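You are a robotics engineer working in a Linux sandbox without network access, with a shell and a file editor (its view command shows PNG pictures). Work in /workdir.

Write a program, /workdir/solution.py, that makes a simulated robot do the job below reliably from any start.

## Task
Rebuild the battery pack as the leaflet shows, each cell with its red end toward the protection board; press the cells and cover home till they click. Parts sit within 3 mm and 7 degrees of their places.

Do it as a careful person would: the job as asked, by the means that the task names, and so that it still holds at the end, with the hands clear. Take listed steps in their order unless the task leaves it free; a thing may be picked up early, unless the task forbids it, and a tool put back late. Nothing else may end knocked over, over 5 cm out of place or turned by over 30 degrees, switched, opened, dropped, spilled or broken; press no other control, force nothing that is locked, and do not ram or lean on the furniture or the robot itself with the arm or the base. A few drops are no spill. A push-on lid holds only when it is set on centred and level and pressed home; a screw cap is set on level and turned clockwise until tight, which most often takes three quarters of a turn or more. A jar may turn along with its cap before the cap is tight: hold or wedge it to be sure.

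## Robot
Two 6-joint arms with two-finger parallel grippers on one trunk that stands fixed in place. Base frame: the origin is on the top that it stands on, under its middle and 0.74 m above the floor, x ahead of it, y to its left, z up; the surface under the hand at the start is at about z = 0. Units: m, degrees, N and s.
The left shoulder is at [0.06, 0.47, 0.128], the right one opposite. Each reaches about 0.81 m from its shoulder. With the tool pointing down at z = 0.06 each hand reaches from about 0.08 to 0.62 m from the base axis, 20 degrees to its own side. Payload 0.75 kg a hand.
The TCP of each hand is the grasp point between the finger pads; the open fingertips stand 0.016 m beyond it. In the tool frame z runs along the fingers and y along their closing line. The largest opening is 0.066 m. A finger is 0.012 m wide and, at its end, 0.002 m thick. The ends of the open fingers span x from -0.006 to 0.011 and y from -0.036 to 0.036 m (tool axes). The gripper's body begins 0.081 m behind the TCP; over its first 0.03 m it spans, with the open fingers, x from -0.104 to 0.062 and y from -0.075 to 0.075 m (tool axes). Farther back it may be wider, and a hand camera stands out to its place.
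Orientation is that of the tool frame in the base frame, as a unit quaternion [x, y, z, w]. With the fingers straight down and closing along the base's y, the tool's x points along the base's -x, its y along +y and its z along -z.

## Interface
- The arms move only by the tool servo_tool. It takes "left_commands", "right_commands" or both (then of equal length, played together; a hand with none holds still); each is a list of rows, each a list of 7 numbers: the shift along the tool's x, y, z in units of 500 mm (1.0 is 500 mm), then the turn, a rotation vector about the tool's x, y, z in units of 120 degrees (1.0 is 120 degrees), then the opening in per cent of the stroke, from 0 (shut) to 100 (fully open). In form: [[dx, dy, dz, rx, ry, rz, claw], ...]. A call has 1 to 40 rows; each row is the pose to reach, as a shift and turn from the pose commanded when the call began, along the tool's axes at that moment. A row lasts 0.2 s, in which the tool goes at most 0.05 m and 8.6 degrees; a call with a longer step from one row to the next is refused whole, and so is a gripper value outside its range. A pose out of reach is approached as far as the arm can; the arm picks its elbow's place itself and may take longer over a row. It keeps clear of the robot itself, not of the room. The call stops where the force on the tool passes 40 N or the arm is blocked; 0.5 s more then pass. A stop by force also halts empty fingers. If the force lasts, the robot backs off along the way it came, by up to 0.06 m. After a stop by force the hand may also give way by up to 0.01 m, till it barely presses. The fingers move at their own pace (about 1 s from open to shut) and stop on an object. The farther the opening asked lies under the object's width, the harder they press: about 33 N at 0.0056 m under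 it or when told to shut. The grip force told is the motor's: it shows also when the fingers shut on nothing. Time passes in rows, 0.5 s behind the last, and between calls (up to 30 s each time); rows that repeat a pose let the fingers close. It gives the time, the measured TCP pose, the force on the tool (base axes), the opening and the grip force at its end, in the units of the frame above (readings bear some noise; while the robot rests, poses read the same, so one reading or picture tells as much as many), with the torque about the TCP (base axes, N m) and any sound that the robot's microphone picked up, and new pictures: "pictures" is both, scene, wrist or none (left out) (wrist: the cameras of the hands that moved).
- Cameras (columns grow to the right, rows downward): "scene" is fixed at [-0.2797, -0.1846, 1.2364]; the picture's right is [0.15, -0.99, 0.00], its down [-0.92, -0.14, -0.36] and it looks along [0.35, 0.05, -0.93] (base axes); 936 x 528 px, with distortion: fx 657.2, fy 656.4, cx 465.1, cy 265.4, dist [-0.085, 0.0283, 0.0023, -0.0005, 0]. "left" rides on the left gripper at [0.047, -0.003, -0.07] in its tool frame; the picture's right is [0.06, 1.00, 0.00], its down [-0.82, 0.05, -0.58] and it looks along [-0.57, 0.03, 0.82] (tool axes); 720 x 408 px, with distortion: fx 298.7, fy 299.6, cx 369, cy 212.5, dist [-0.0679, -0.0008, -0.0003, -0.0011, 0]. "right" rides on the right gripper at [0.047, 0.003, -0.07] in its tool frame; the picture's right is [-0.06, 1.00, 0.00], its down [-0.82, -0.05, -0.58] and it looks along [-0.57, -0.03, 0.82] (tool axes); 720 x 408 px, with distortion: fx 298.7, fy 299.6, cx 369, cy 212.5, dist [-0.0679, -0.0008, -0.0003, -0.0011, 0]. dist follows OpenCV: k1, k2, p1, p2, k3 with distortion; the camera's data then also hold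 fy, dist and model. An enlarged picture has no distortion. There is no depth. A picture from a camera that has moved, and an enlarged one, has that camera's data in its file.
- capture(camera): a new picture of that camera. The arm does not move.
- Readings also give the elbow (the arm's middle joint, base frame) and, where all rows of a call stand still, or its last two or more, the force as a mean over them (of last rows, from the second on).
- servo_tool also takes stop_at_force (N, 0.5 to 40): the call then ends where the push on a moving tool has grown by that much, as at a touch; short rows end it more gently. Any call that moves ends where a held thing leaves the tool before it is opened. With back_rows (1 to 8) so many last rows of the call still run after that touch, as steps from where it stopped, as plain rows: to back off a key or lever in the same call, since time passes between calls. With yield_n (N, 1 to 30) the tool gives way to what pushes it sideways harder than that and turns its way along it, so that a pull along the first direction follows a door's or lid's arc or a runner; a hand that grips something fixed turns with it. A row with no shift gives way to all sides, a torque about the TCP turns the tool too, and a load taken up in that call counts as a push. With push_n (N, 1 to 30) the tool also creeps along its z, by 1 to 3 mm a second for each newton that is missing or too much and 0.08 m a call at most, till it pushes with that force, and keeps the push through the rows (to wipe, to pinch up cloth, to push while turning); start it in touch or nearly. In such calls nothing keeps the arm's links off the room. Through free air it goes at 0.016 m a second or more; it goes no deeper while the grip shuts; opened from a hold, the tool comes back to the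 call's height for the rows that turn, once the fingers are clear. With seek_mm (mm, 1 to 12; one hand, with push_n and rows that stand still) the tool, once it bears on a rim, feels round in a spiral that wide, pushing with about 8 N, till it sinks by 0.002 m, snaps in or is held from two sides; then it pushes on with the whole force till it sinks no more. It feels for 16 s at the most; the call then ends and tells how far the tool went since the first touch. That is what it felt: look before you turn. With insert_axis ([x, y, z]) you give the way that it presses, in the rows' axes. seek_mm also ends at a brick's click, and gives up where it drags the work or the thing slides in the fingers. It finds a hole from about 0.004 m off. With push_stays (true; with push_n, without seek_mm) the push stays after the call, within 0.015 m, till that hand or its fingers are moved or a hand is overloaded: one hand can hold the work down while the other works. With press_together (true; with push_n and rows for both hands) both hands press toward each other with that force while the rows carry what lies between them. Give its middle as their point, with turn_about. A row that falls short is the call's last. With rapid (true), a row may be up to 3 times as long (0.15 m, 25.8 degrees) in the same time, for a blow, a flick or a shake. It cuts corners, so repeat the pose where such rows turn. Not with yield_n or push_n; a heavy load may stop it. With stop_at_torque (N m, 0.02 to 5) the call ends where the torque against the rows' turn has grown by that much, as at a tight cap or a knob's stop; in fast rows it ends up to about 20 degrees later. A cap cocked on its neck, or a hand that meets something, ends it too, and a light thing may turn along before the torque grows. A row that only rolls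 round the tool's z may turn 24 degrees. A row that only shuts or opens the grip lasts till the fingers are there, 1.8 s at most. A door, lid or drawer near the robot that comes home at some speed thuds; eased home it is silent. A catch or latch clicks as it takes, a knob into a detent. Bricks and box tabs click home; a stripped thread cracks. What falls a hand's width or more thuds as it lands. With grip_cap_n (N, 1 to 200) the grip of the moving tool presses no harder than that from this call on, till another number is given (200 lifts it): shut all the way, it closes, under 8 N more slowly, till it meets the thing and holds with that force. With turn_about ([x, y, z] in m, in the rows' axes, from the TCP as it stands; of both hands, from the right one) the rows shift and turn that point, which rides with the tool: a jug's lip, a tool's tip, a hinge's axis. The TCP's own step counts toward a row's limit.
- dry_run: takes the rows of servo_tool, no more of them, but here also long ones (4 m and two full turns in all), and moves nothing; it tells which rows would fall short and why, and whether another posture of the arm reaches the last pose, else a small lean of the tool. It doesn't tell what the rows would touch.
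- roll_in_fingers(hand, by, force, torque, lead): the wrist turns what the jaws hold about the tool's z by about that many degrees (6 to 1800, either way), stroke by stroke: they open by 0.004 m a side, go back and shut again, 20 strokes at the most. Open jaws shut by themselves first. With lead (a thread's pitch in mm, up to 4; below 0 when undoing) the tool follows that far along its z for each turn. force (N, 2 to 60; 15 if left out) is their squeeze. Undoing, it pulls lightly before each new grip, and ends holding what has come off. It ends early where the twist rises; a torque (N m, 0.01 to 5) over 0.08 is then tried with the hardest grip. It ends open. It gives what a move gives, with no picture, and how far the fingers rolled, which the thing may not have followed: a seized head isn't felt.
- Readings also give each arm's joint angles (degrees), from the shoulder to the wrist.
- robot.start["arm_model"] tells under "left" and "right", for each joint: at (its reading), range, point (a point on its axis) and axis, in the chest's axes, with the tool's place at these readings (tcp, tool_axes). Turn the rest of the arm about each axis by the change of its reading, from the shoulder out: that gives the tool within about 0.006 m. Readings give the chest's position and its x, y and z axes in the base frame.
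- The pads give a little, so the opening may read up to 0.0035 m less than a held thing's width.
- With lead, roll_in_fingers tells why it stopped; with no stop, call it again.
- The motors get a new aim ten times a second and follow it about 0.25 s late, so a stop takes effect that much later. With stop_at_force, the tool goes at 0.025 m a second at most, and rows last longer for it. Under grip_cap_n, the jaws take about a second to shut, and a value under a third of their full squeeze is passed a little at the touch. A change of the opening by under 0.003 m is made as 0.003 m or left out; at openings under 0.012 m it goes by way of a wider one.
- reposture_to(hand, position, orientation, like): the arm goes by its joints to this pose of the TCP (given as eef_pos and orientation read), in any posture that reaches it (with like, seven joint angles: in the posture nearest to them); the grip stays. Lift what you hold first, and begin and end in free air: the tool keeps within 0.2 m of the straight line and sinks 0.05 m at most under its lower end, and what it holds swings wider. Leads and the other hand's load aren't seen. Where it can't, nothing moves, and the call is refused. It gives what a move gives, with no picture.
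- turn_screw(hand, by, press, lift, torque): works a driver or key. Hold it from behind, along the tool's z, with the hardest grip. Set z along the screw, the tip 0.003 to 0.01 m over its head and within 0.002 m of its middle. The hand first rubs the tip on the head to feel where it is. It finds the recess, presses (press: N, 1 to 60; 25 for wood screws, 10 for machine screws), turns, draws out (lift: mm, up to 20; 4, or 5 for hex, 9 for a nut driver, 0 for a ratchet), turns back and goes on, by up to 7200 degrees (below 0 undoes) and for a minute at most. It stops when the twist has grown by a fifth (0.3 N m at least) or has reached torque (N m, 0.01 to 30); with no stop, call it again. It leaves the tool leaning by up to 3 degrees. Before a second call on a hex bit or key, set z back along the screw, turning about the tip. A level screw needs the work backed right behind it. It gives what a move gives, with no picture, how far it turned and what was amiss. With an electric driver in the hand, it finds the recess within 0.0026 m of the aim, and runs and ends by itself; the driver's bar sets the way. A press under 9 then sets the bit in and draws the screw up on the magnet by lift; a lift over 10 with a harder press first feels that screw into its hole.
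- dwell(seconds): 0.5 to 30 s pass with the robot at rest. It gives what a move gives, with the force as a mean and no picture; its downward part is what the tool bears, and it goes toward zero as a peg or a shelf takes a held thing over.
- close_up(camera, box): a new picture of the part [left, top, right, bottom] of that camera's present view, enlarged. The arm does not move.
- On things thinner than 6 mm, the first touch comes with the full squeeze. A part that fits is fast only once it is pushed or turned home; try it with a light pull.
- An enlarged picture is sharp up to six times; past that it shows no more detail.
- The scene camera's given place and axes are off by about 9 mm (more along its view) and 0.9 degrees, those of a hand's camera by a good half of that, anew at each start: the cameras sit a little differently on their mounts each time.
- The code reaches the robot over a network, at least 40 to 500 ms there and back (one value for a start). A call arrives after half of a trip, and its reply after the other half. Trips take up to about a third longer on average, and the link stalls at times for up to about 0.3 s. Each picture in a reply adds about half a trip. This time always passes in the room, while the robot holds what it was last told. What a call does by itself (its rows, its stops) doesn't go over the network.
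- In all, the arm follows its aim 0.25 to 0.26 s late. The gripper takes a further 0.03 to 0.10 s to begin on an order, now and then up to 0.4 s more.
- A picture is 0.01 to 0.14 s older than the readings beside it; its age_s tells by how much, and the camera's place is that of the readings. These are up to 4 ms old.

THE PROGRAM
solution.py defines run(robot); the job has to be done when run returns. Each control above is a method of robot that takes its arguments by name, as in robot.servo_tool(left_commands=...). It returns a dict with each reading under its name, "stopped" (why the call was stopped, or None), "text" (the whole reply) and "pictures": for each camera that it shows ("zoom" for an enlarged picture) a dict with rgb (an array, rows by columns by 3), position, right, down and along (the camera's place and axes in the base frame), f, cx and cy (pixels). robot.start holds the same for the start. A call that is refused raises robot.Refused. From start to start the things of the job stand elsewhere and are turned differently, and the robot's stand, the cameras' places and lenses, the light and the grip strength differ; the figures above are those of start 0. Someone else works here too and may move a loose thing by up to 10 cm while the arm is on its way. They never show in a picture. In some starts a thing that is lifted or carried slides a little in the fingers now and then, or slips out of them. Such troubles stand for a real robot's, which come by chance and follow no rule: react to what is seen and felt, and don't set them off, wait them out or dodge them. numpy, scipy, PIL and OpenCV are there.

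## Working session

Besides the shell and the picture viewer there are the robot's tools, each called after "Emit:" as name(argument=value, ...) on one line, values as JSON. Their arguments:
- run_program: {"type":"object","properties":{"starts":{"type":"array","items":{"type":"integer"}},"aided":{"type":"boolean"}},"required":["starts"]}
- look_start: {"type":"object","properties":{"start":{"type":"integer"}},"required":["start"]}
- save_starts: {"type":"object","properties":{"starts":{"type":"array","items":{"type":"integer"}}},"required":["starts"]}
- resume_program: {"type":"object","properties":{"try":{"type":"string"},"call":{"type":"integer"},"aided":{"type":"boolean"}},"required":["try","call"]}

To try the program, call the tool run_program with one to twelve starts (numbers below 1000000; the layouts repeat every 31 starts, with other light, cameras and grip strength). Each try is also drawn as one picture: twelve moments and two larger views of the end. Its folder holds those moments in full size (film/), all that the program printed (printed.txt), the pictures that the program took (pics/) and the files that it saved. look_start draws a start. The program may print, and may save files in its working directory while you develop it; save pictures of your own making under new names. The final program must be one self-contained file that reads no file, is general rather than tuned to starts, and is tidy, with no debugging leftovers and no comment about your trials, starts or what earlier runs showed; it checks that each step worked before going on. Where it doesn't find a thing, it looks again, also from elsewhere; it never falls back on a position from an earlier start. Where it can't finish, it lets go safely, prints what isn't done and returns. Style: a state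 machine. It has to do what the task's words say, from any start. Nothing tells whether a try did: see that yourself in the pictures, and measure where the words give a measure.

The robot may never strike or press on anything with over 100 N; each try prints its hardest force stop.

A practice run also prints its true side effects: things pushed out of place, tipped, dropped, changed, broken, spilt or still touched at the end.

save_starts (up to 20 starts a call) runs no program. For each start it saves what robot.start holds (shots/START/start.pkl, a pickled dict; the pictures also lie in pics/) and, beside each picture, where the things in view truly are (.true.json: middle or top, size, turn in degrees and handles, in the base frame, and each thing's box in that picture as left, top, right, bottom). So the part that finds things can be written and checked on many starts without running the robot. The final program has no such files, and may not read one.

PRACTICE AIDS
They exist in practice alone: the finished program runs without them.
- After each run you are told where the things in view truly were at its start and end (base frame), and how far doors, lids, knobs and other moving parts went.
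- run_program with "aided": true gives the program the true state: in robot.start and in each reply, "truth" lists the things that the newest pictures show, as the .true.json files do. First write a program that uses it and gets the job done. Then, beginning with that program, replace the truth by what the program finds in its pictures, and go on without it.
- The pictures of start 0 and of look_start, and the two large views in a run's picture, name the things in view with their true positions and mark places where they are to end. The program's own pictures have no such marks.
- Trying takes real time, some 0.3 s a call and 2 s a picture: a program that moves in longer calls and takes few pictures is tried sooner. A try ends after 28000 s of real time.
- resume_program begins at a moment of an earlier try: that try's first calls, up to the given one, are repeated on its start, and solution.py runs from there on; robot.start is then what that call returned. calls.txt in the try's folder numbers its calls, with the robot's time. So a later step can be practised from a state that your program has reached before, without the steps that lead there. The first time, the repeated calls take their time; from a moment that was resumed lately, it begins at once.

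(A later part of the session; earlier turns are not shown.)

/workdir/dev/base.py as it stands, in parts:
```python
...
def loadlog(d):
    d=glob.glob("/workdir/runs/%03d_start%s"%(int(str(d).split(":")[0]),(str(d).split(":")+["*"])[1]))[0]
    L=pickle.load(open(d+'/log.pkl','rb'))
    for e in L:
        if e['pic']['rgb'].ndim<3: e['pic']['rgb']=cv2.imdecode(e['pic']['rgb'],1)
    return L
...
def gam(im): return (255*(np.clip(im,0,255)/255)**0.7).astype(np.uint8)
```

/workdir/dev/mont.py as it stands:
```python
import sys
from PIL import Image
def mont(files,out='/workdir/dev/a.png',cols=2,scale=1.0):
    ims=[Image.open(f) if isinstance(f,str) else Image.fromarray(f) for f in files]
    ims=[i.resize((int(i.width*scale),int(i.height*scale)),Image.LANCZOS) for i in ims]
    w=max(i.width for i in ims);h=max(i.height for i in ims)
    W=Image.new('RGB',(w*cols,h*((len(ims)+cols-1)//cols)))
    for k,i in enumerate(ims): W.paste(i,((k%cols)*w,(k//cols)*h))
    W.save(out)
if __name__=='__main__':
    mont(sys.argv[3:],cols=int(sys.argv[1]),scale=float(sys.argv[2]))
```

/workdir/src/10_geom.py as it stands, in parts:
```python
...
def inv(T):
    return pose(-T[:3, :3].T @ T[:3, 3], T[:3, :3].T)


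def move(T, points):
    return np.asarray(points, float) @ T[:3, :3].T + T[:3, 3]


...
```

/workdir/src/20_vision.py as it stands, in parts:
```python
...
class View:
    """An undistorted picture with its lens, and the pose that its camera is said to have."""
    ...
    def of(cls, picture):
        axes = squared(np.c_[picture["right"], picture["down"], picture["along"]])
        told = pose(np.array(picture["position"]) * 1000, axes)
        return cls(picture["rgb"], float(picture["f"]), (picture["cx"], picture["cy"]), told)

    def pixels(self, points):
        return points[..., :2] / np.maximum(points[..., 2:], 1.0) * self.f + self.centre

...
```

```bash
cd /workdir && cat src/15_shapes.py src/20_vision.py
```

```text
# ---------------------------------------------------------------- the shapes of things
# The work frame is the shell's: x toward the protection board's pegs, y toward the leaflet, z up from the table.

SIDES = (-1, 1)
SLOT_X = (56.0, -13.0, -82.0)
ROW_Y = 15.0
CRADLES = ((-150, -82), (-50, -82), (50, -82), (150, -82), (-180, 0), (-180, 75))

CELL = [rod([(-32.5, 8.25), (-31.5, 9.25), (20.5, 9.25)], "green"),
        rod([(20.5, 9.25), (31.5, 9.25), (32.5, 8.25)], "red")]
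PCB = [block((-21.95, 21.95), (-8.92, 8.92), (0, 1.6), "green"),
       chamfered([(11.07, 4.48, 1.6), (11.07, 4.48, 18.85), (10.2, 3.6, 19.75)], "cream"),
       *[post(side * 17.5, 0, (1.6, 1.7), 2.36, "red", True) for side in SIDES]]
COVER = [chamfered([(121, 28.9, 0), (121, 28.9, 16.5), (120.5, 27.4, 18)], "dark"),
         block((-70.8, 40.6), (-19.3, 19.3), (18, 18.1), "light", True)]

BOARD_TOP = 5.0
KIT_BOARD = block((-220, 220), (-120, 120), (-20, BOARD_TOP), "beige", True)
JIG = [block((-136, 136), (-41.8, 41.8), (5, 14.1), "grey", True),
       block((-121.2, 121.2), (-28.7, 28.7), (14.1, 19.1), "dark", hollow=True),
       *[block(sorted((a * 121, a * 132.2)), span(b * 14.1, 15.8), (14.1, 17.7), "red") for a in SIDES for b in SIDES]]
MARKS = [block(span(x + 13.1, 9.5), span(side * ROW_Y, 9.5), (16.8, 16.9), "red", True)
         for x in SLOT_X for side in SIDES]
CONTACTS = [block(span(x + 34.6, 3.3), span(side * ROW_Y, 13.4), (16.9, 31), "red") for x in SLOT_X for side in SIDES]
SHELL = JIG + MARKS + CONTACTS
UPRIGHTS = [*CONTACTS, block((-118.2, -115), (-22, 22), (17, 32)),
            *[block(span(x + side * 23, 7), y, (17, 28.5)) for x in SLOT_X for side in SIDES
              for y in ((-28, -24.3), (-5.7, 5.7), (24.3, 28))]]
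GROUND = [block((-900, 900), (-900, 900), (-50, 0)), KIT_BOARD, JIG[0], block((-133, 133), (-29, 29), (5, 19.1)),
          block(span(185, 12), span(10, 26), (0, 11)),
          *[block(span(x + a * 24, 6), span(y + b * 8.7, 4), (0, 9.5))
            for (x, y), a, b in product(CRADLES, SIDES, SIDES)]]

LEAFLET = [Solid([rectangle((-211, 211), (y, 193), z) for y, z in ((0, 0), (150, 265))])]
LEAFLET_ZONE = [Solid([rectangle((-320, 320), (y, 350), z) for y, z in ((135, 0), (285, 265))])]  # till it is found
LEAFLET_FACE = [Solid([rectangle((-211, 211), (y, y + 2), z) for y, z in ((2, 2), (151, 263.5))], "light")]
TRAY = [block((-133.5, 133.5), (-93.5, 93.5), (0, 40), "bluish"), block((-125, 105), (-80, 85), (40, 55))]

# In the robot's base frame: the camera mast with its foot, and the feet of both arms.
ROBOT = [post(0, 0, (0, 45), 52), post(0, 0, (45, 900), 35),
         *[post(60, side * 470, (0, top), radius) for side in SIDES for top, radius in ((70, 105), (220, 65))]]

# In the tool's frame.
TIP = np.array([3.0, 0.0, 16.0])  # midway between the fingertips
STROKE = 66.0
DOWN = np.diag([-1.0, 1.0, -1.0])


def finger_ring(side, opening, up):
    """The four corners of a finger at some height over its tip."""
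    back, front, inner, outer = [np.interp(up, (0, 30, 78), sizes) for sizes in (
        (-5, -15.7, -36), (5, 10.87, 25), (-0.05, 2.97, 1), (1.5, 15.34, 48))]
    inner, outer = side * (opening / 2 + inner), side * (opening / 2 + outer)
    return TIP + [(back, inner, -up), (front, inner, -up), (front, outer, -up), (back, outer, -up)]


def fingers(opening):
    """The ends of both fingers, then their roots, which only hide things."""
    ends = [Solid([finger_ring(side, opening, up) for up in (0, 30)], "dark") for side in SIDES]
    roots = [Solid([finger_ring(side, opening, 32) + (0, 0, 6), finger_ring(side, opening, 78)]) for side in SIDES]
    return ends + roots


def hand_points(opening):
    """Points on the skin of the fingers, the camera, the gripper and the wrist, from the fingertips up."""
    rings = np.array([finger_ring(side, opening, up) for up in (0, 4, 8, 13, 19, 26, 35, 48, 62) for side in SIDES])
    middles = (rings + np.roll(rings, 1, 1))[6:] / 2
    rail = product((-36, 0, 32), (-75, -50, 50, 75), (-81, -111))
    bracket = product((-104, -70), (-24, 0, 24), (-81, -135))
    camera = product((30, 64), (-24, 24), (-55, -111))
    return np.vstack([*rings, *middles, *rail, *bracket, *camera, post(0, 0, (-230, -160), 50, sides=8).corners])


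def fingertip_points(*openings):
    """Points over the ends of the fingers at some openings, with a margin to their sides."""
    across = [side * opening / 2 for side in SIDES for opening in openings]
    return TIP + list(product(np.linspace(-7, 7, 4), across, [0]))


def hand(tip, yaw, pitch=0.0, lean=0.0):
    """The tool's pose with the fingertips at a place: pitched about their closing line, leaning across it."""
    axes = turn(EZ, yaw) @ turn(EX, lean) @ turn(EY, pitch) @ DOWN
    return pose(np.array(tip, float) - axes @ TIP, axes)


# ---------------------------------------------------------------- fitting outlines of known shapes to pictures

# Colour measures: weights of the shares of red, green and blue, and of the brightness. Of a tint's measures, at least
# one is higher inside an outline than outside; the first is what shows from afar.
TINTS = {"red": [(1, -1, 0, 0)], "green": [(-0.5, 1, -0.5, 0)], "grey": [(-1, 0, 1, 0)], "bluish": [(-3, 0, 3, 0)],
         "beige": [(1, 0, -1, 0)], "dark": [(0, 0, 0, -0.2)], "light": [(0, 0, 0, 0.2)],
         "cream": [(0, 0, 0, 0.2), (0, 0, 0, -0.1), (0.5, -1, 0.5, 0)]}
# The least and the most that a step in a measure counts for in a search, where that is not the usual.
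RISE, USUAL_RISE = {"red": (-0.1, 0.2), "grey": (-0.03, 0.06), "bluish": (-0.02, 0.07)}, (-0.04, 0.08)


class View:
    """An undistorted picture with its lens, and the pose that its camera is said to have."""

    def __init__(self, rgb, f, centre, told):
        self.rgb, self.f, self.centre, self.told = np.asarray(rgb, np.float32), f, np.array(centre, float), told
        self.size = np.array(self.rgb.shape[1::-1])
        self.smooth = cv2.GaussianBlur(self.rgb, (0, 0), 0.6)

    @classmethod
    def of(cls, picture):
        axes = squared(np.c_[picture["right"], picture["down"], picture["along"]])
        told = pose(np.array(picture["position"]) * 1000, axes)
        return cls(picture["rgb"], float(picture["f"]), (picture["cx"], picture["cy"]), told)

    def pixels(self, points):
        return points[..., :2] / np.maximum(points[..., 2:], 1.0) * self.f + self.centre

    def holds(self, pixels, border=2):
        return ((pixels > border) & (pixels < self.size - 1 - border)).all(-1)

    def sample(self, pixels, image=None):
        grid = np.asarray(pixels, np.float32)
        return cv2.remap(self.smooth if image is None else image, grid[..., 0], grid[..., 1], cv2.INTER_LINEAR,
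                         borderMode=cv2.BORDER_REPLICATE)

    def levelled(self, camera, area, height, grain):
        """The picture that the camera would take looking straight down on an area, at 'grain' mm to the pixel."""
        (left, right), (near, far) = area
        x, y = np.meshgrid(np.arange(left, right, grain), np.arange(far, near, -grain))
        seen = move(inv(camera), np.stack([x, y, np.full_like(x, height)], -1))
        blur = max(0.4 * grain * self.f / np.median(np.linalg.norm(seen, axis=-1)), 0.3)
        rgb = self.sample(self.pixels(seen), cv2.GaussianBlur(self.rgb, (0, 0), blur))
        eye = camera[:3, 3]
        centre = (eye[0] - left) / grain, (far - eye[1]) / grain
        return View(rgb, (eye[2] - height) / grain, centre, pose(eye, turn(EX, 180)))


def close_up(robot, camera, points=None):
    """A camera's whole view without distortion, or the part that holds some points given in the camera's frame."""
    lens = robot.start["pictures"][camera]
    size = np.array(lens["rgb"].shape[1::-1], float)
    corner, part = np.zeros(2), size
    if points is not None:
        flat = np.clip(points[:, :2] / np.maximum(points[:, 2:], 10), -1.3, 1.3)
        flat *= 1 + lens.get("dist", [0])[0] * (flat ** 2).sum(1, keepdims=True)
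        pixels = np.clip(flat * lens["f"] + (lens["cx"], lens["cy"]), 0, size)
        part = size * np.clip((np.ptp(pixels, axis=0) / size).max(), 1 / 6, 1)
        corner = np.clip((pixels.min(0) + pixels.max(0) - part) / 2, 0, size - part)
    box = [int(round(edge)) for edge in (*corner, *(corner + part))]
    return View.of(robot.close_up(camera=camera, box=box)["pictures"]["zoom"])


def measure(rgb, tint):
    """A tint's colour measures at each pixel."""
    total = rgb.sum(-1, keepdims=True)
    return np.concatenate([rgb / (total + 30), np.log(total + 40)], -1) @ np.array(TINTS[tint], np.float32).T


def outline(view, solids, T, blockers=(), spacing=4.0):
    """Points on the visible outlines of solids at pose T in the camera's frame: their solids' numbers, places and
    directions. Blockers are solids in the camera's frame that may stand in the way."""
    eye = inv(T)[:3, 3]
    owner, points, tangents = [np.zeros(0, int)], [np.zeros((0, 3))], [np.zeros((0, 3))]
    for k, solid in enumerate(solids):
        pairs = solid.edges(eye) if solid.tint else []
        if not len(pairs):
            continue
        a, b = solid.corners[pairs[:, 0]], solid.corners[pairs[:, 1]]
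        ends = move(T, a), move(T, b)
        length = np.linalg.norm(view.pixels(ends[0]) - view.pixels(ends[1]), axis=1)
        total = np.cumsum(np.minimum(length, 1200)) / spacing
        count = np.diff(np.r_[0, np.round(total)]).astype(int)
        edge = np.repeat(np.arange(len(pairs)), count)
        share = (np.arange(len(edge)) - np.repeat(np.cumsum(count) - count, count) + 0.5) / count[edge]
        owner.append(np.full(len(edge), k))
        points.append(a[edge] + share[:, None] * (b - a)[edge])
        tangents.append(((b - a) / np.linalg.norm(b - a, axis=1, keepdims=True))[edge])
    owner, points, tangents = map(np.concatenate, (owner, points, tangents))
    seen = move(T, points)
    keep = (seen[:, 2] > 20) & view.holds(view.pixels(seen), 4)
    owner, points, tangents, seen = owner[keep], points[keep], tangents[keep], seen[keep]
    keep = np.ones(len(points), bool)
    for k, solid in enumerate(solids):
        if not solid.hollow:
            keep &= ~(solid.hides(eye, points, -0.05) & (owner != k))
    for solid in blockers:
        keep &= ~solid.hides(np.zeros(3), seen, 1.0)
    return owner[keep], points[keep], tangents[keep]


def inwards(view, solids, T, owner, points, tangents):
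    """The pixels of outline points, and the direction in the picture that leads from each into its solid."""
    here = view.pixels(move(T, points))
    along = view.pixels(move(T, points + 0.1 * tangents)) - here
    inward = along[:, ::-1] * (1, -1) / (np.linalg.norm(along, axis=1, keepdims=True) + 1e-12)
    middles = np.array([s.rings[-1].mean(0) if s.only_top else s.middle for s in solids])
    return here, inward * np.sign(((view.pixels(move(T, middles))[owner] - here) * inward).sum(1))[:, None]


def match(view, solids, T, reach, blockers=(), spacing=4.0):
    """Looks across each outline point, up to 'reach' pixels, for the edge that belongs there."""
    owner, points, tangents = outline(view, solids, T, blockers, spacing)
    if not len(points):
        return owner, points, tangents, np.zeros((0, 2)), np.zeros((0, 2)), np.zeros(0)
    here, inward = inwards(view, solids, T, owner, points, tangents)
    along = inward[:, ::-1] * (1, -1)
    half = int(np.ceil(reach)) + 2
    across = np.arange(-half, half + 1)
    line = here[:, None] + across[None, :, None] * inward[:, None]
    colours = sum(view.sample(line + s * along[:, None]) for s in (-1.5, 0.0, 1.5)) / 3
    rise = view.holds(line[:, 1:-1], 1).astype(np.float32)
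    for tint in {solids[k].tint for k in set(owner)}:
        mine = np.array([s.tint == tint for s in solids])[owner]
        level = measure(colours[mine], tint)
        rise[mine] *= (level[:, 2:] - level[:, :-2]).max(-1)
    inner = rise[:, 1:-1]
    peak = (inner >= rise[:, :-2]) & (inner >= rise[:, 2:])
    best = np.argmax(np.minimum(inner, 0.2) * peak * np.exp(-0.5 * (across[2:-2] / reach) ** 2), 1)
    rows = np.arange(len(best))
    strength = np.clip((inner[rows, best] - 0.015) / 0.03, 0, 1) * peak[rows, best]
    near = colours[rows[:, None], np.clip(best[:, None] + np.arange(-1, 6), 0, 2 * half)]
    return owner, points, tangents, inward, here + (across[2:-2][best] + steepest(near))[:, None] * inward, strength


def steepest(colours):
    """Where, from the middle of seven samples across an edge, the one colour turns fastest into the other."""
    mix = (colours * (colours[:, 5] - colours[:, 1])[:, None]).sum(-1)
    rise = mix[:, 2:] - mix[:, :-2]
    best = np.argmax(rise[:, 1:4], 1)
    low, top, high = (rise[np.arange(len(best)), best + k] for k in range(3))
    return best - 1 + np.clip(0.5 * (low - high) / np.minimum(low - 2 * top + high, -1e-9), -0.5, 0.5)


class Fit:
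    """The pose of a shape in the camera's frame, which points of its outline were found, and how firm the pose is."""

    def __init__(self, T, found, owner, ends, hinge, firmness):
        self.T, self.found, self.owner, self.ends, self.hinge, self.firmness = T, found, owner, ends, hinge, firmness
        self.support = float(found.mean()) if len(found) else 0.0

    def good(self, support, count=40, among=slice(None)):
        return len(self.found[among]) >= count and self.found[among].mean() >= support

    def whole(self, support, count=40):
        """Whether the edges across the shape were found too; those along it fit just as well when it is shifted."""
        return self.good(support, count) and self.good(0.7 * support, 8, self.ends)


def fit_outline(view, solids, T, doubt, reaches, blockers=(), pivot=(0, 0, 0), spacing=4.0):
    """Refines a shape's pose. 'doubt' bounds it (mm and degrees, in the shape's axes about the pivot);
    'reaches' are the search widths of the rounds, in mm at the pivot."""
    hinge, start = pose(pivot), T
    stiffness = np.diag(1 / (np.array(doubt, float) * DEGREES) ** 2)
    firmness = np.zeros((6, 6))
    for reach in reaches:
        width = max(reach * view.f / max(np.linalg.norm(move(T, pivot)), 60), 2.0)
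        _, points, _, inward, target, strength = match(view, solids, T, width, blockers, spacing)
        for narrow in (1.0, 0.7, 0.5, 0.35, 0.35):
            seen = move(T, points)
            miss = ((target - view.pixels(seen)) * inward).sum(1)
            bound = max(width * narrow, 1.3)
            weight = strength * np.clip(1 - (miss / bound) ** 2, 0, 1) ** 2 / max(bound, 2.0) ** 2
            slope = np.c_[inward, -(inward * seen[:, :2]).sum(1) / seen[:, 2]] * (view.f / seen[:, 2:]) @ T[:3, :3]
            J = np.c_[slope, np.cross(points - pivot, slope)]
            firmness = J.T @ (J * weight[:, None])
            pull = J.T @ (weight * miss) - stiffness @ unstep(inv(start @ hinge) @ T @ hinge)
            T = T @ hinge @ step(np.linalg.solve(firmness + stiffness, pull)) @ inv(hinge)
    width = max(0.5 * view.f / max(np.linalg.norm(move(T, pivot)), 60), 1.2)
    owner, points, tangents, inward, target, strength = match(view, solids, T, 2 * width, blockers, spacing)
    miss = ((target - view.pixels(move(T, points))) * inward).sum(1)
    return Fit(T, (np.abs(miss) < width) & (strength > 0.25), owner, np.abs(tangents[:, 0]) < 0.5, hinge, firmness)


def tint_maps(image, solids, blur):
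    """For each tint of some solids, a blurred picture of each of its measures."""
    return {tint: cv2.split(cv2.GaussianBlur(measure(image, tint), (0, 0), blur))
            for tint in {s.tint for s in solids} if tint}


def probes(view, solids, T, width, blockers=(), spacing=8.0):
    """Outline points with the image offset that leads 'width' mm inward from each, and their tints."""
    owner, points, tangents = outline(view, solids, T, blockers, spacing)
    _, inward = inwards(view, solids, T, owner, points, tangents)
    offsets = inward * np.maximum(width * view.f / move(T, points)[:, 2:], 1.2)
    return points, offsets, np.array([s.tint for s in solids])[owner]


def slide(view, solids, T, shifts, turns=(0,), lifts=(0,), pitch=2.0, blockers=(), pivot=(0, 0, 0)):
    """Tries a shape at a grid of places round T (in its own x and y, up to 'shifts' mm) and gives the best."""
    pixel = view.f / max(np.linalg.norm(move(T, pivot)), 60)
    points, inward, tints = probes(view, solids, T, 0.8 * pitch, blockers, max(3 * pixel, 4))
    if len(points) < 10:
        return T
    maps = tint_maps(view.rgb, solids, max(0.45 * pitch * pixel, 0.6))
    grid = np.stack(np.meshgrid(*[np.arange(-s, s + 0.01, pitch) for s in shifts], [0.0]), -1).reshape(-1, 3)
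    best = (-np.inf, T)
    for angle in turns:
        for lift in lifts:
            base = T @ pose(np.add(pivot, (0, 0, lift)), turn(EZ, angle)) @ pose(np.negative(pivot))
            at = view.pixels(move(base, points)[None] + (grid @ base[:3, :3].T)[:, None])
            score = np.zeros(len(grid))
            for tint in set(tints):
                mine = tints == tint
                inside, outside = at[:, mine] + inward[mine], at[:, mine] - inward[mine]
                rise = np.max([view.sample(inside, level) - view.sample(outside, level) for level in maps[tint]], 0)
                score += (np.clip(rise, -0.05, 0.15) * view.holds(at[:, mine])).sum(1)
            if score.max() > best[0]:
                best = (score.max(), base @ pose(grid[score.argmax()]))
    return best[1]


def hunt(view, camera, solids, area, height, grain, headings, count):
    """The likeliest poses of a shape that lies at some height in an area of the frame in which the camera is given."""
    pad = int(max(np.linalg.norm(solid.corners, axis=1).max() for solid in solids) * 1.7 / grain) + 3
    (left, _), (_, far) = area
    flat = view.levelled(camera, np.add(area, (-pad * grain, pad * grain)), height, grain)
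    maps = tint_maps(flat.rgb, solids, 0.7)
    columns, rows = flat.size - 2 * pad
    middle = left + columns // 2 * grain, far - rows // 2 * grain, height
    best, angles = np.zeros((rows, columns), np.float32), np.zeros((rows, columns))
    for angle in headings:
        T = inv(flat.told) @ pose(middle, turn(EZ, angle))
        points, inward, tints = probes(flat, solids, T, 1.3 * grain, spacing=2.5)
        at = flat.pixels(move(T, points)) - (columns // 2, rows // 2)
        pairs = np.clip(np.round(np.c_[at + inward, at - inward]), 0, 2 * pad).astype(int)
        score = np.ones_like(best)
        for tint, (level, *_) in maps.items():
            total, (least, most) = np.zeros_like(best), RISE.get(tint, USUAL_RISE)
            mine = pairs[tints == tint]
            mine = mine[::len(mine) // 40 + 1]
            for a, b, c, d in mine:
                total += np.clip(level[b:b + rows, a:a + columns] - level[d:d + rows, c:c + columns], least, most)
            score *= np.maximum(total, 0) / (max(len(mine), 1) * most)
        angles[score > best], best = angle, np.maximum(score, best)
    peaks = np.argwhere((best == ndimage.maximum_filter(best, 7)) & (best > 0))
    peaks = peaks[np.argsort(-best[tuple(peaks.T)])[:count]]
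    return [(best[row, column], pose((left + column * grain, far - row * grain, height), turn(EZ, angles[row, column])))
            for row, column in peaks]
```

```bash
cd /workdir/dev && cat base.py show.py; for s in 640089 640091 640095 640103; do echo == $s; grep -n "DROP cover" -A22 ../runs/049_start$s/log.txt | cut -c1-200; done
```

```text
import glob,pickle,sys,time,json,os
def load(upto='99'):
    src=''.join(open(f).read() for f in sorted(glob.glob('/workdir/src/*.py')) if os.path.basename(f)[:2]<=upto)
    g={}; exec(compile(src,'solution','exec'),g); return g
globals().update({k:v for k,v in load(os.environ.get('UPTO','99')).items() if k!='__builtins__'})
np.set_printoptions(precision=2,suppress=True,linewidth=170)
from PIL import Image
sys.path.insert(0,'/workdir/dev')
from mont import mont
def overlay(view,solids,T,blockers=(),up=1,img=None,reach=3):
    if img is None: img=cv2.resize(view.rgb.astype(np.uint8),None,fx=up,fy=up,interpolation=cv2.INTER_CUBIC)
    tags,points,_,inward,target,strength=match(view,solids,T,reach,blockers)
    px=view.pixels(move(T,points)); miss=((target-px)*inward).sum(1)
    for p,m,s in zip(px,miss,strength):
        q=np.round((p+0.5)*up-0.5).astype(int)
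        cv2.rectangle(img,tuple(map(int,q)),tuple(map(int,q+(up>1))),(0,255,0) if (abs(m)<1.2 and s>.25) else (255,0,255),-1)
    return img
def undist(p):
    K=np.array([[p['f'],0,p['cx']],[0,p.get('fy',p['f']),p['cy']],[0,0,1]]); K2=K.copy(); K2[1,1]=p['f']
    q=dict(p); q['rgb']=cv2.undistort(np.ascontiguousarray(p['rgb']),K,np.array(p['dist']),None,K2); return View.of(q)
def loadlog(d):
    d=glob.glob("/workdir/runs/%03d_start%s"%(int(str(d).split(":")[0]),(str(d).split(":")+["*"])[1]))[0]
    L=pickle.load(open(d+'/log.pkl','rb'))
    for e in L:
        if e['pic']['rgb'].ndim<3: e['pic']['rgb']=cv2.imdecode(e['pic']['rgb'],1)
    return L
class LoggedArm:
    def __init__(s,e): s.e=e; s.mount=e['mount']; s.width=e['w']
    def camera(s): return s.e['tool']@s.mount
    def tool(s): return s.e['tool']
    def blinds(s): return [x.at(inv(s.mount)) for x in fingers(s.width)]
KINDS={k.name:k for k in (CELLS,PCBS,COVERS)} if 'COVERS' in globals() else {}
def gam(im): return (255*(np.clip(im,0,255)/255)**0.7).astype(np.uint8)
from base import *
L=loadlog(sys.argv[1])
if len(sys.argv)==2: print([(i,e['name']) for i,e in enumerate(L)]); sys.exit()
mont([(255*(L[int(a)]['pic']['rgb']/255)**0.7).astype(np.uint8) for a in sys.argv[2:]])
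== 640089
499:   DROP cover 3 8
500-   pic 52 left f228
501-   refine_held None 0.19/833(e0.05/103) 0.38/741(e0.03/87) 0.36/610(e0.16/57) 0.34/612(e0.25/81) 0.23/563(e0.09/108) 0.28/809(e0.38/81)
502-> recover call 424
503-      grip True 66.00 66.00 (-2.0 1.4 62.5|t8)
504-      glide True (-2.3 0.1 92.3|t8) [-0.2 -1.3 -0.2] [ 1.7 -0.1 -3.1]
505-> survey call 426
506-   pic 53 scene f544
507-   find_shell (0.0 -0.3 0.4|y0.0 p-0.1 r-0.2) 0.83/812(e0.79/262) 0.26/826(e0.40/275) 0.41/834(e0.05/277)
508-   loose
509-> search call 429
510-   pic 54 left f228
511-   pic 55 left f228
512-   pic 56 left f228
513-   pic 57 left f228
514-   pic 58 left f228
515-   pic 59 left f228
516-   pic 60 right f228
517-   pic 61 right f228
518-   pic 62 right f228
519-   pic 63 right f228
520-   pic 64 left f228
521-   pic 65 left f228
== 640091
440:   DROP cover 4 8
441-   pic 79 right f233
442-   refine_held None 0.11/871(e0.10/60) 0.28/813(e0.19/54) 0.07/750(e0.17/65) 0.12/968(e0.17/58) 0.24/639(e0.13/68) 0.18/907(e0.06/109)
443-> recover call 510
444-      grip True 66.00 66.00 (4.0 -0.8 61.6|t0)
445-      glide True (1.5 -1.6 92.1|t0) [-2.5 -0.7  0.6] [ 0.8 -0.2 -2.8]
446-> survey call 512
447-   pic 80 scene f516
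448-   find_shell (-0.1 -0.4 -0.7|y0.1 p-0.0 r-0.3) 0.68/748(e0.58/250) 0.38/738(e0.05/251) 0.43/767(e0.19/257)
449-   loose
450-> search call 515
451-   pic 81 left f228
452-   pic 82 left f228
453-   pic 83 left f228
454-   pic 84 left f228
455-   pic 85 left f228
456-   pic 86 left f228
457-   pic 87 right f228
458-   pic 88 right f228
459-   pic 89 right f228
460-   pic 90 right f228
461-   pic 91 left f228
462-   pic 92 right f228
== 640095
471:   DROP cover 3 8
472-   pic 51 right f228
473-   refine_held None 0.23/875(e0.10/59) 0.23/875(e0.10/59) 0.23/787(e0.07/59) 0.28/818(e0.25/53) 0.20/563(e0.15/65) 0.19/909(e0.17/108)
474-> recover call 406
475-      grip True 66.00 65.90 (-0.4 0.5 62.1|t1)
476-      glide True (-0.0 0.4 91.0|t0) [ 0.4 -0.1 -1.2] [ 0.5  0.3 -2.8]
477-> survey call 408
478-   pic 52 scene f775
479-   find_shell (-0.2 -0.6 0.7|y-0.1 p0.2 r-0.3) 0.76/1117(e0.74/360) 0.22/1103(e0.28/356) 0.20/1122(e0.28/359)
480-   loose
481-> search call 411
482-   pic 53 right f228
483-   pic 54 right f228
484-   pic 55 right f228
485-   pic 56 right f228
486-   pic 57 right f228
487-   pic 58 right f228
488-   pic 59 right f228
489-   pic 60 right f228
490-   pic 61 left f228
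491-   pic 62 left f228
492-   pic 63 right f228
493-   pic 64 left f228
== 640103
411:   DROP cover 3 8
412-   pic 47 left f236
413-   refine_held None 0.33/785(e0.24/55) 0.34/842(e0.22/55) 0.32/780(e0.23/53) 0.19/909(e0.15/59) 0.24/626(e0.09/65) 0.16/871(e0.29/98)
414-> recover call 372
415-      grip True 66.00 65.70 (3.0 0.6 62.5|t0)
416-      glide True (0.5 0.2 89.6|t0) [-2.4 -0.4 -2.9] [ 1.4  0.2 -3.9]
417-> survey call 374
418-   pic 48 scene f789
419-   find_shell (-0.0 0.0 0.4|y-0.0 p-0.0 r0.5) 0.64/1031(e0.70/354) 0.30/1077(e0.05/360) 0.08/1019(e0.04/364)
420-   loose
421-> search call 377
422-   pic 49 left f228
423-   pic 50 left f228
424-   pic 51 left f228
425-   loose co(13.8 51.4 18.0|y-0.1 p1.0 r-0.4)
426-> choose call 387
427-   plan cover left 0.09 (20.5 88.2 5.0|y-0.0 p-0.1 r0.1) (20.5 88.2 11.0|t0) try 2 twist 0
428-> check call 387
429-   pic 52 left f284
430-   fit_shell [ 0.2  0.2 -1.3 -0.  -0.  -0.1] 0.39/205(e0.60/5)
431-   fit_shell [-3.  -0.3 -3.5 -0.  -0.7  0. ] 0.53/162(e0.33/3)
432-   fit_shell [ 5.   2.8 14.3  5.2 -0.7  0.1] 0.27/477(e0.15/126)
433-   find_seated False cover (0.5 1.0 19.4|y-1.4 p-0.5 r-0.5) 0.16/750(e0.01/87)
```

```bash
cd /workdir/dev && cat mont.py; cat > x1.py <<'EOF'
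from base import *
ims=[]
for s,i in ((640089,53),(640091,80),(640095,52),(640103,48)):
    L=loadlog('49:%d'%s); e=L[i]; v=View.of(e['pic'])
    c=v.pixels(move(inv(e['scene']),np.array([[0,40,20.]])))[0]; r=v.f*0.15
    im=gam(v.rgb[int(max(c[1]-r*.6,0)):int(c[1]+r*.6),int(c[0]-r):int(c[0]+r)])
    ims.append(cv2.resize(im,(640,384),interpolation=cv2.INTER_CUBIC))
    print([ (t['name'],t.get('middle'),t.get('turn'),t.get('size')) for t in e['truth'] if 'cover' in str(t)] if e['truth'] else None, [t for t in e['truth'] if 'cover' in str(t)])
mont(ims)
EOF
python x1.py
```

```text
import sys
from PIL import Image
def mont(files,out='/workdir/dev/a.png',cols=2,scale=1.0):
    ims=[Image.open(f) if isinstance(f,str) else Image.fromarray(f) for f in files]
    ims=[i.resize((int(i.width*scale),int(i.height*scale)),Image.LANCZOS) for i in ims]
    w=max(i.width for i in ims);h=max(i.height for i in ims)
    W=Image.new('RGB',(w*cols,h*((len(ims)+cols-1)//cols)))
    for k,i in enumerate(ims): W.paste(i,((k%cols)*w,(k//cols)*h))
    W.save(out)
if __name__=='__main__':
    mont(sys.argv[3:],cols=int(sys.argv[1]),scale=float(sys.argv[2]))
[('battery cover', None, None, [0.242, 0.058, 0.018])] [{'name': 'battery cover', 'centre': [0.394, 0.036, 0.02], 'size': [0.242, 0.058, 0.018], 'yaw': -90.0, 'tilt': 12, 'foot_top_z': [0.005, 0.034]}]
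[('battery cover', None, None, [0.242, 0.058, 0.018])] [{'name': 'battery cover', 'centre': [0.373, -0.107, 0.029], 'size': [0.242, 0.058, 0.018], 'yaw': -91.0, 'tilt': 35, 'foot_top_z': [0.005, 0.053]}]
[('battery cover', None, None, [0.242, 0.058, 0.018])] [{'name': 'battery cover', 'centre': [0.349, -0.046, 0.019], 'size': [0.242, 0.058, 0.018], 'yaw': -91.0, 'tilt': 10, 'foot_top_z': [0.005, 0.034]}]
[('battery cover', None, None, [0.242, 0.058, 0.018])] [{'name': 'battery cover', 'centre': [0.239, 0.037, 0.025], 'size': [0.242, 0.058, 0.018], 'yaw': -90.0, 'tilt': 23, 'foot_top_z': [0.005, 0.044]}]
```

View /workdir/dev/a.png

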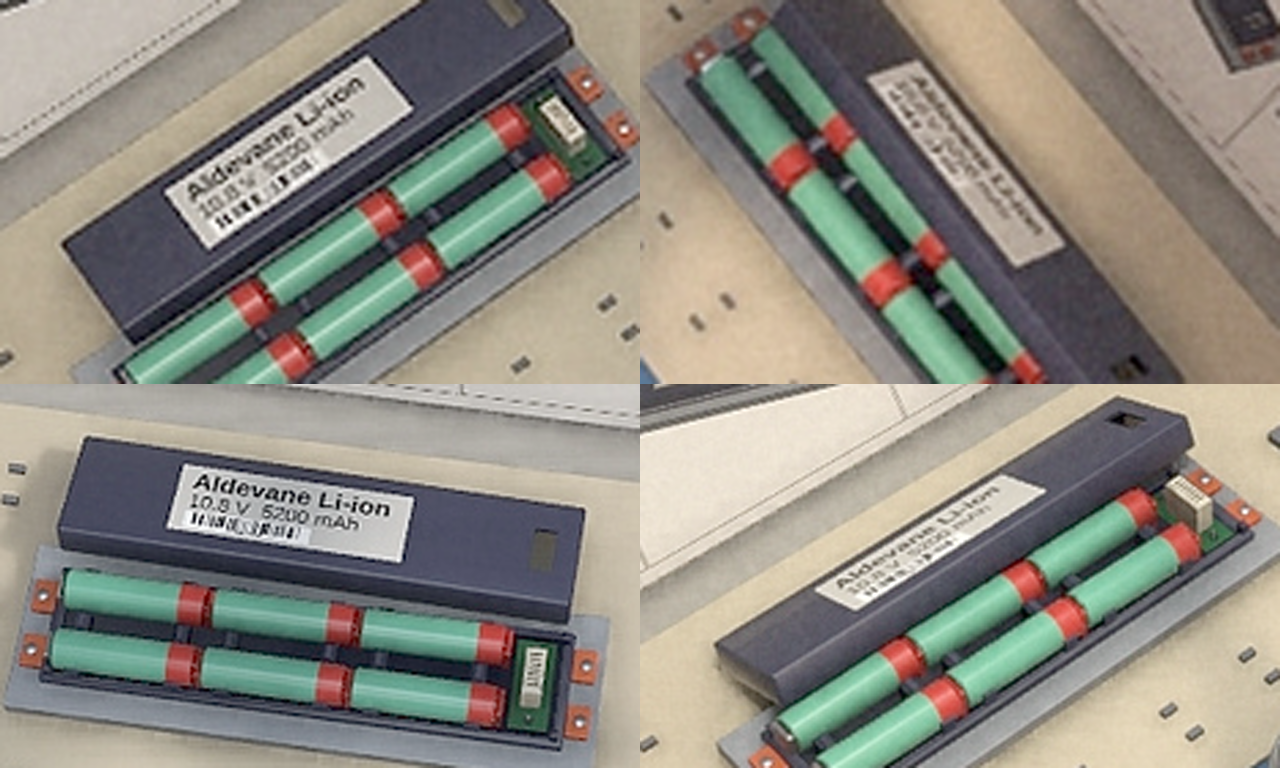

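```bash
cd /workdir/dev && grep -n "DROP prot" -A75 ../runs/049_start640092/log.txt | grep -v "pic \|glide True" | cut -c1-260
```

```text
69:   DROP protection board 4 11
71-   refine_held None 0.17/186(e0.15/81) 0.12/177(e0.16/75) 0.11/198(e0.15/86) 0.24/280(e0.31/97) 0.14/211(e0.19/86) 0.22/269(e0.26/109)
72-> recover call 75
73-      grip True 20.00 20.00 (102.2 -1.3 50.8|t4)
75-> survey call 77
77-   find_shell (0.0 -0.2 0.4|y0.0 p-0.1 r-0.3) 0.82/719(e0.76/256) 0.47/717(e0.07/254) 0.43/715(e0.09/256)
78-   loose ce(-150.2 -81.9 14.1|y-0.3 p-0.0 r-0.0) ce(14.2 -82.6 14.1|y4.1 p0.0 r0.0) ce(12.5 -148.6 9.1|y-110.5 p-0.1 r0.0) ce(-180.7 0.6 14.1|y-179.9 p-0.0 r0.0) ce(150.6 -81.5 14.1|y179.9 p0.0 r0.0) co(20.0 88.8 4.7|y0.0 p-0.0 r-0.1) pr(149.3 -91.4 14.0|y8
79-> search call 79
85-   loose ce(-150.2 -81.9 14.1|y-0.3 p-0.0 r-0.0) ce(14.2 -82.6 14.1|y4.1 p0.0 r0.0) ce(12.5 -148.6 9.1|y-110.5 p-0.1 r0.0) ce(-180.7 0.6 14.1|y-179.9 p-0.0 r0.0) ce(150.6 -81.5 14.1|y179.9 p0.0 r0.0) co(20.0 88.8 4.7|y0.0 p-0.0 r-0.1) pr(149.3 -91.4 14.0|y8
86-> choose call 100
87-   plan protection board right 0.71 (201.9 -135.0 3.7|y84.7 p7.4 r1.1) (202.0 -136.2 12.6|t4) try 1 twist 0
88-> check call 100
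90-   fit_shell [ 0.8 -0.8  0.4 -0.1 -0.3 -0.1] 0.95/820(e0.89/307)
91-   find_seated False protection board (104.0 0.1 18.8|y-90.3 p-0.3 r-1.2) 0.30/335(e0.07/123)
92-   refine_part None 0.17/242(e0.21/78) 0.19/241(e0.19/95) 0.17/206(e0.11/75) 0.19/243(e0.15/91) 0.18/238(e0.21/82) 0.14/221(e0.08/84)
93-> survey call 103
95-   find_shell (0.0 -0.2 0.5|y0.0 p-0.1 r-0.3) 0.82/719(e0.77/256) 0.44/716(e0.03/257) 0.43/715(e0.09/256)
96-   loose ce(14.2 -82.6 14.1|y4.1 p0.0 r0.0) ce(-150.1 -82.0 14.1|y-0.2 p-0.0 r-0.0) ce(12.4 -148.7 9.1|y-110.5 p-0.1 r0.0) ce(-180.8 0.7 14.1|y-179.9 p-0.0 r0.0) ce(150.6 -81.5 14.1|y-180.0 p0.0 r0.0) co(20.0 88.8 4.7|y0.0 p-0.0 r-0.1) pr(149.3 -91.5 14.0|y
97-> search call 106
103-   loose ce(14.2 -82.6 14.1|y4.1 p0.0 r0.0) ce(-150.1 -82.0 14.1|y-0.2 p-0.0 r-0.0) ce(12.4 -148.7 9.1|y-110.5 p-0.1 r0.0) ce(-180.8 0.7 14.1|y-179.9 p-0.0 r0.0) ce(150.6 -81.5 14.1|y-180.0 p0.0 r0.0) co(20.0 88.8 4.7|y0.0 p-0.0 r-0.1) pr(149.3 -91.5 14.0|
104-> choose call 127
105-   plan protection board right 52.68 (149.3 -91.5 14.0|y87.7 p0.0 r-75.6) (140.6 -91.1 11.7|t52) try 2 twist 0
106-> approach call 127
108-   refine_part None 0.11/371(e0.12/164) 0.12/407(e0.10/167) 0.11/324(e0.03/114) 0.03/264(e0.01/125) 0.06/283(e0.07/129) 0.11/308(e0.12/121)
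109-   plan right 52.68 (140.6 -91.1 11.7|t52)
110-> look_around call 133
113-   loose ce(14.2 -82.6 14.1|y4.1 p0.0 r0.0) ce(-150.1 -82.0 14.1|y-0.2 p-0.0 r-0.0) ce(12.4 -148.7 9.1|y-110.5 p-0.1 r0.0) ce(-180.8 0.7 14.1|y-179.9 p-0.0 r0.0) ce(150.6 -81.5 14.1|y-180.0 p0.0 r0.0) co(20.0 88.8 4.7|y0.0 p-0.0 r-0.1) ce(-230.8 60.8 7.1|y
114-> survey call 135
116-   find_shell (0.0 -0.2 0.5|y0.0 p-0.2 r-0.3) 0.83/719(e0.79/256) 0.46/717(e0.06/254) 0.43/715(e0.09/256)
117-   loose ce(-150.1 -82.0 14.1|y-0.2 p-0.0 r-0.0) ce(14.2 -82.6 14.1|y4.1 p0.0 r0.0) ce(12.4 -148.7 9.1|y-110.5 p-0.1 r0.0) ce(-180.7 0.7 14.1|y-179.9 p-0.0 r0.0) ce(150.6 -81.5 14.1|y180.0 p0.0 r0.0) co(20.0 88.8 4.7|y0.0 p-0.0 r-0.1)
118-> search call 138
139-   loose ce(-150.1 -82.0 14.1|y-0.2 p-0.0 r-0.0) ce(14.2 -82.6 14.1|y4.1 p0.0 r0.0) ce(12.4 -148.7 9.1|y-110.5 p-0.1 r0.0) ce(-180.7 0.7 14.1|y-179.9 p-0.0 r0.0) ce(150.6 -81.5 14.1|y180.0 p0.0 r0.0) co(20.0 88.8 4.7|y0.0 p-0.0 r-0.1) ce(-230.8 60.4 7.0|y9
140-> choose call 220
141-   plan protection board right 52.68 (149.3 -91.5 14.0|y87.7 p0.0 r-75.6) (140.6 -91.1 11.7|t52) try 2 twist 0
142-> survey call 220
144-   find_shell (0.0 -0.2 0.5|y0.0 p-0.1 r-0.3) 0.82/719(e0.76/256) 0.46/717(e0.07/254) 0.43/715(e0.09/256)
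```

```bash
cd /workdir/dev && grep -n "pic \|^> " ../runs/049_start640092/log.txt | sed -n '30,70p' | tr '\n' ' '; cat > x2.py <<'EOF'
from base import *
L=loadlog('49:640092')
ims=[]
for i,e in enumerate(L):
    if e['name'] in ('approach','look_around') and i>15 and len(ims)<4:
        ims.append(gam(e['pic']['rgb'])); print(i,[t for t in e['truth'] if 'protection' in str(t)])
mont(ims)
EOF
python x2.py
```

```text
72:> recover call 75 75:> survey call 77 76:   pic 20 scene f631 79:> search call 79 80:   pic 21 right f228 81:   pic 22 right f228 82:   pic 23 left f228 83:   pic 24 left f228 84:   pic 25 left f228 86:> choose call 100 88:> check call 100 89:   pic 26 left f484 93:> survey call 103 94:   pic 27 scene f631 97:> search call 106 98:   pic 28 right f228 99:   pic 29 right f228 100:   pic 30 left f228 101:   pic 31 left f228 102:   pic 32 left f228 104:> choose call 127 106:> approach call 127 107:   pic 33 right f893 110:> look_around call 133 112:   pic 34 right f228 114:> survey call 135 115:   pic 35 scene f631 118:> search call 138 119:   pic 36 right f228 120:   pic 37 right f228 121:   pic 38 left f228 122:   pic 39 left f228 123:   pic 40 left f228 124:   pic 41 left f228 125:   pic 42 left f228 126:   pic 43 left f228 127:   pic 44 left f228 128:   pic 45 right f228 129:   pic 46 left f228 130:   pic 47 right f228 131:   pic 48 right f228 18 [{'name': 'green protection board', 'centre': [0.197, -0.203, 0.013], 'size': [0.018, 0.044, 0.02], 'yaw': 85.0, 'tilt': 8, 'foot_top_z': [0.0, 0.026]}]
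33 [{'name': 'green protection board', 'centre': [0.236, -0.154, 0.027], 'size': [0.018, 0.044, 0.02], 'yaw': 90.0, 'tilt': 42, 'foot_top_z': [0.005, 0.049]}]
34 [{'name': 'green protection board', 'centre': [0.236, -0.154, 0.027], 'size': [0.018, 0.044, 0.02], 'yaw': 90.0, 'tilt': 42, 'foot_top_z': [0.005, 0.049]}]
62 [{'name': 'green protection board', 'centre': [0.236, -0.154, 0.027], 'size': [0.018, 0.044, 0.02], 'yaw': 90.0, 'tilt': 42, 'foot_top_z': [0.005, 0.049]}]
```

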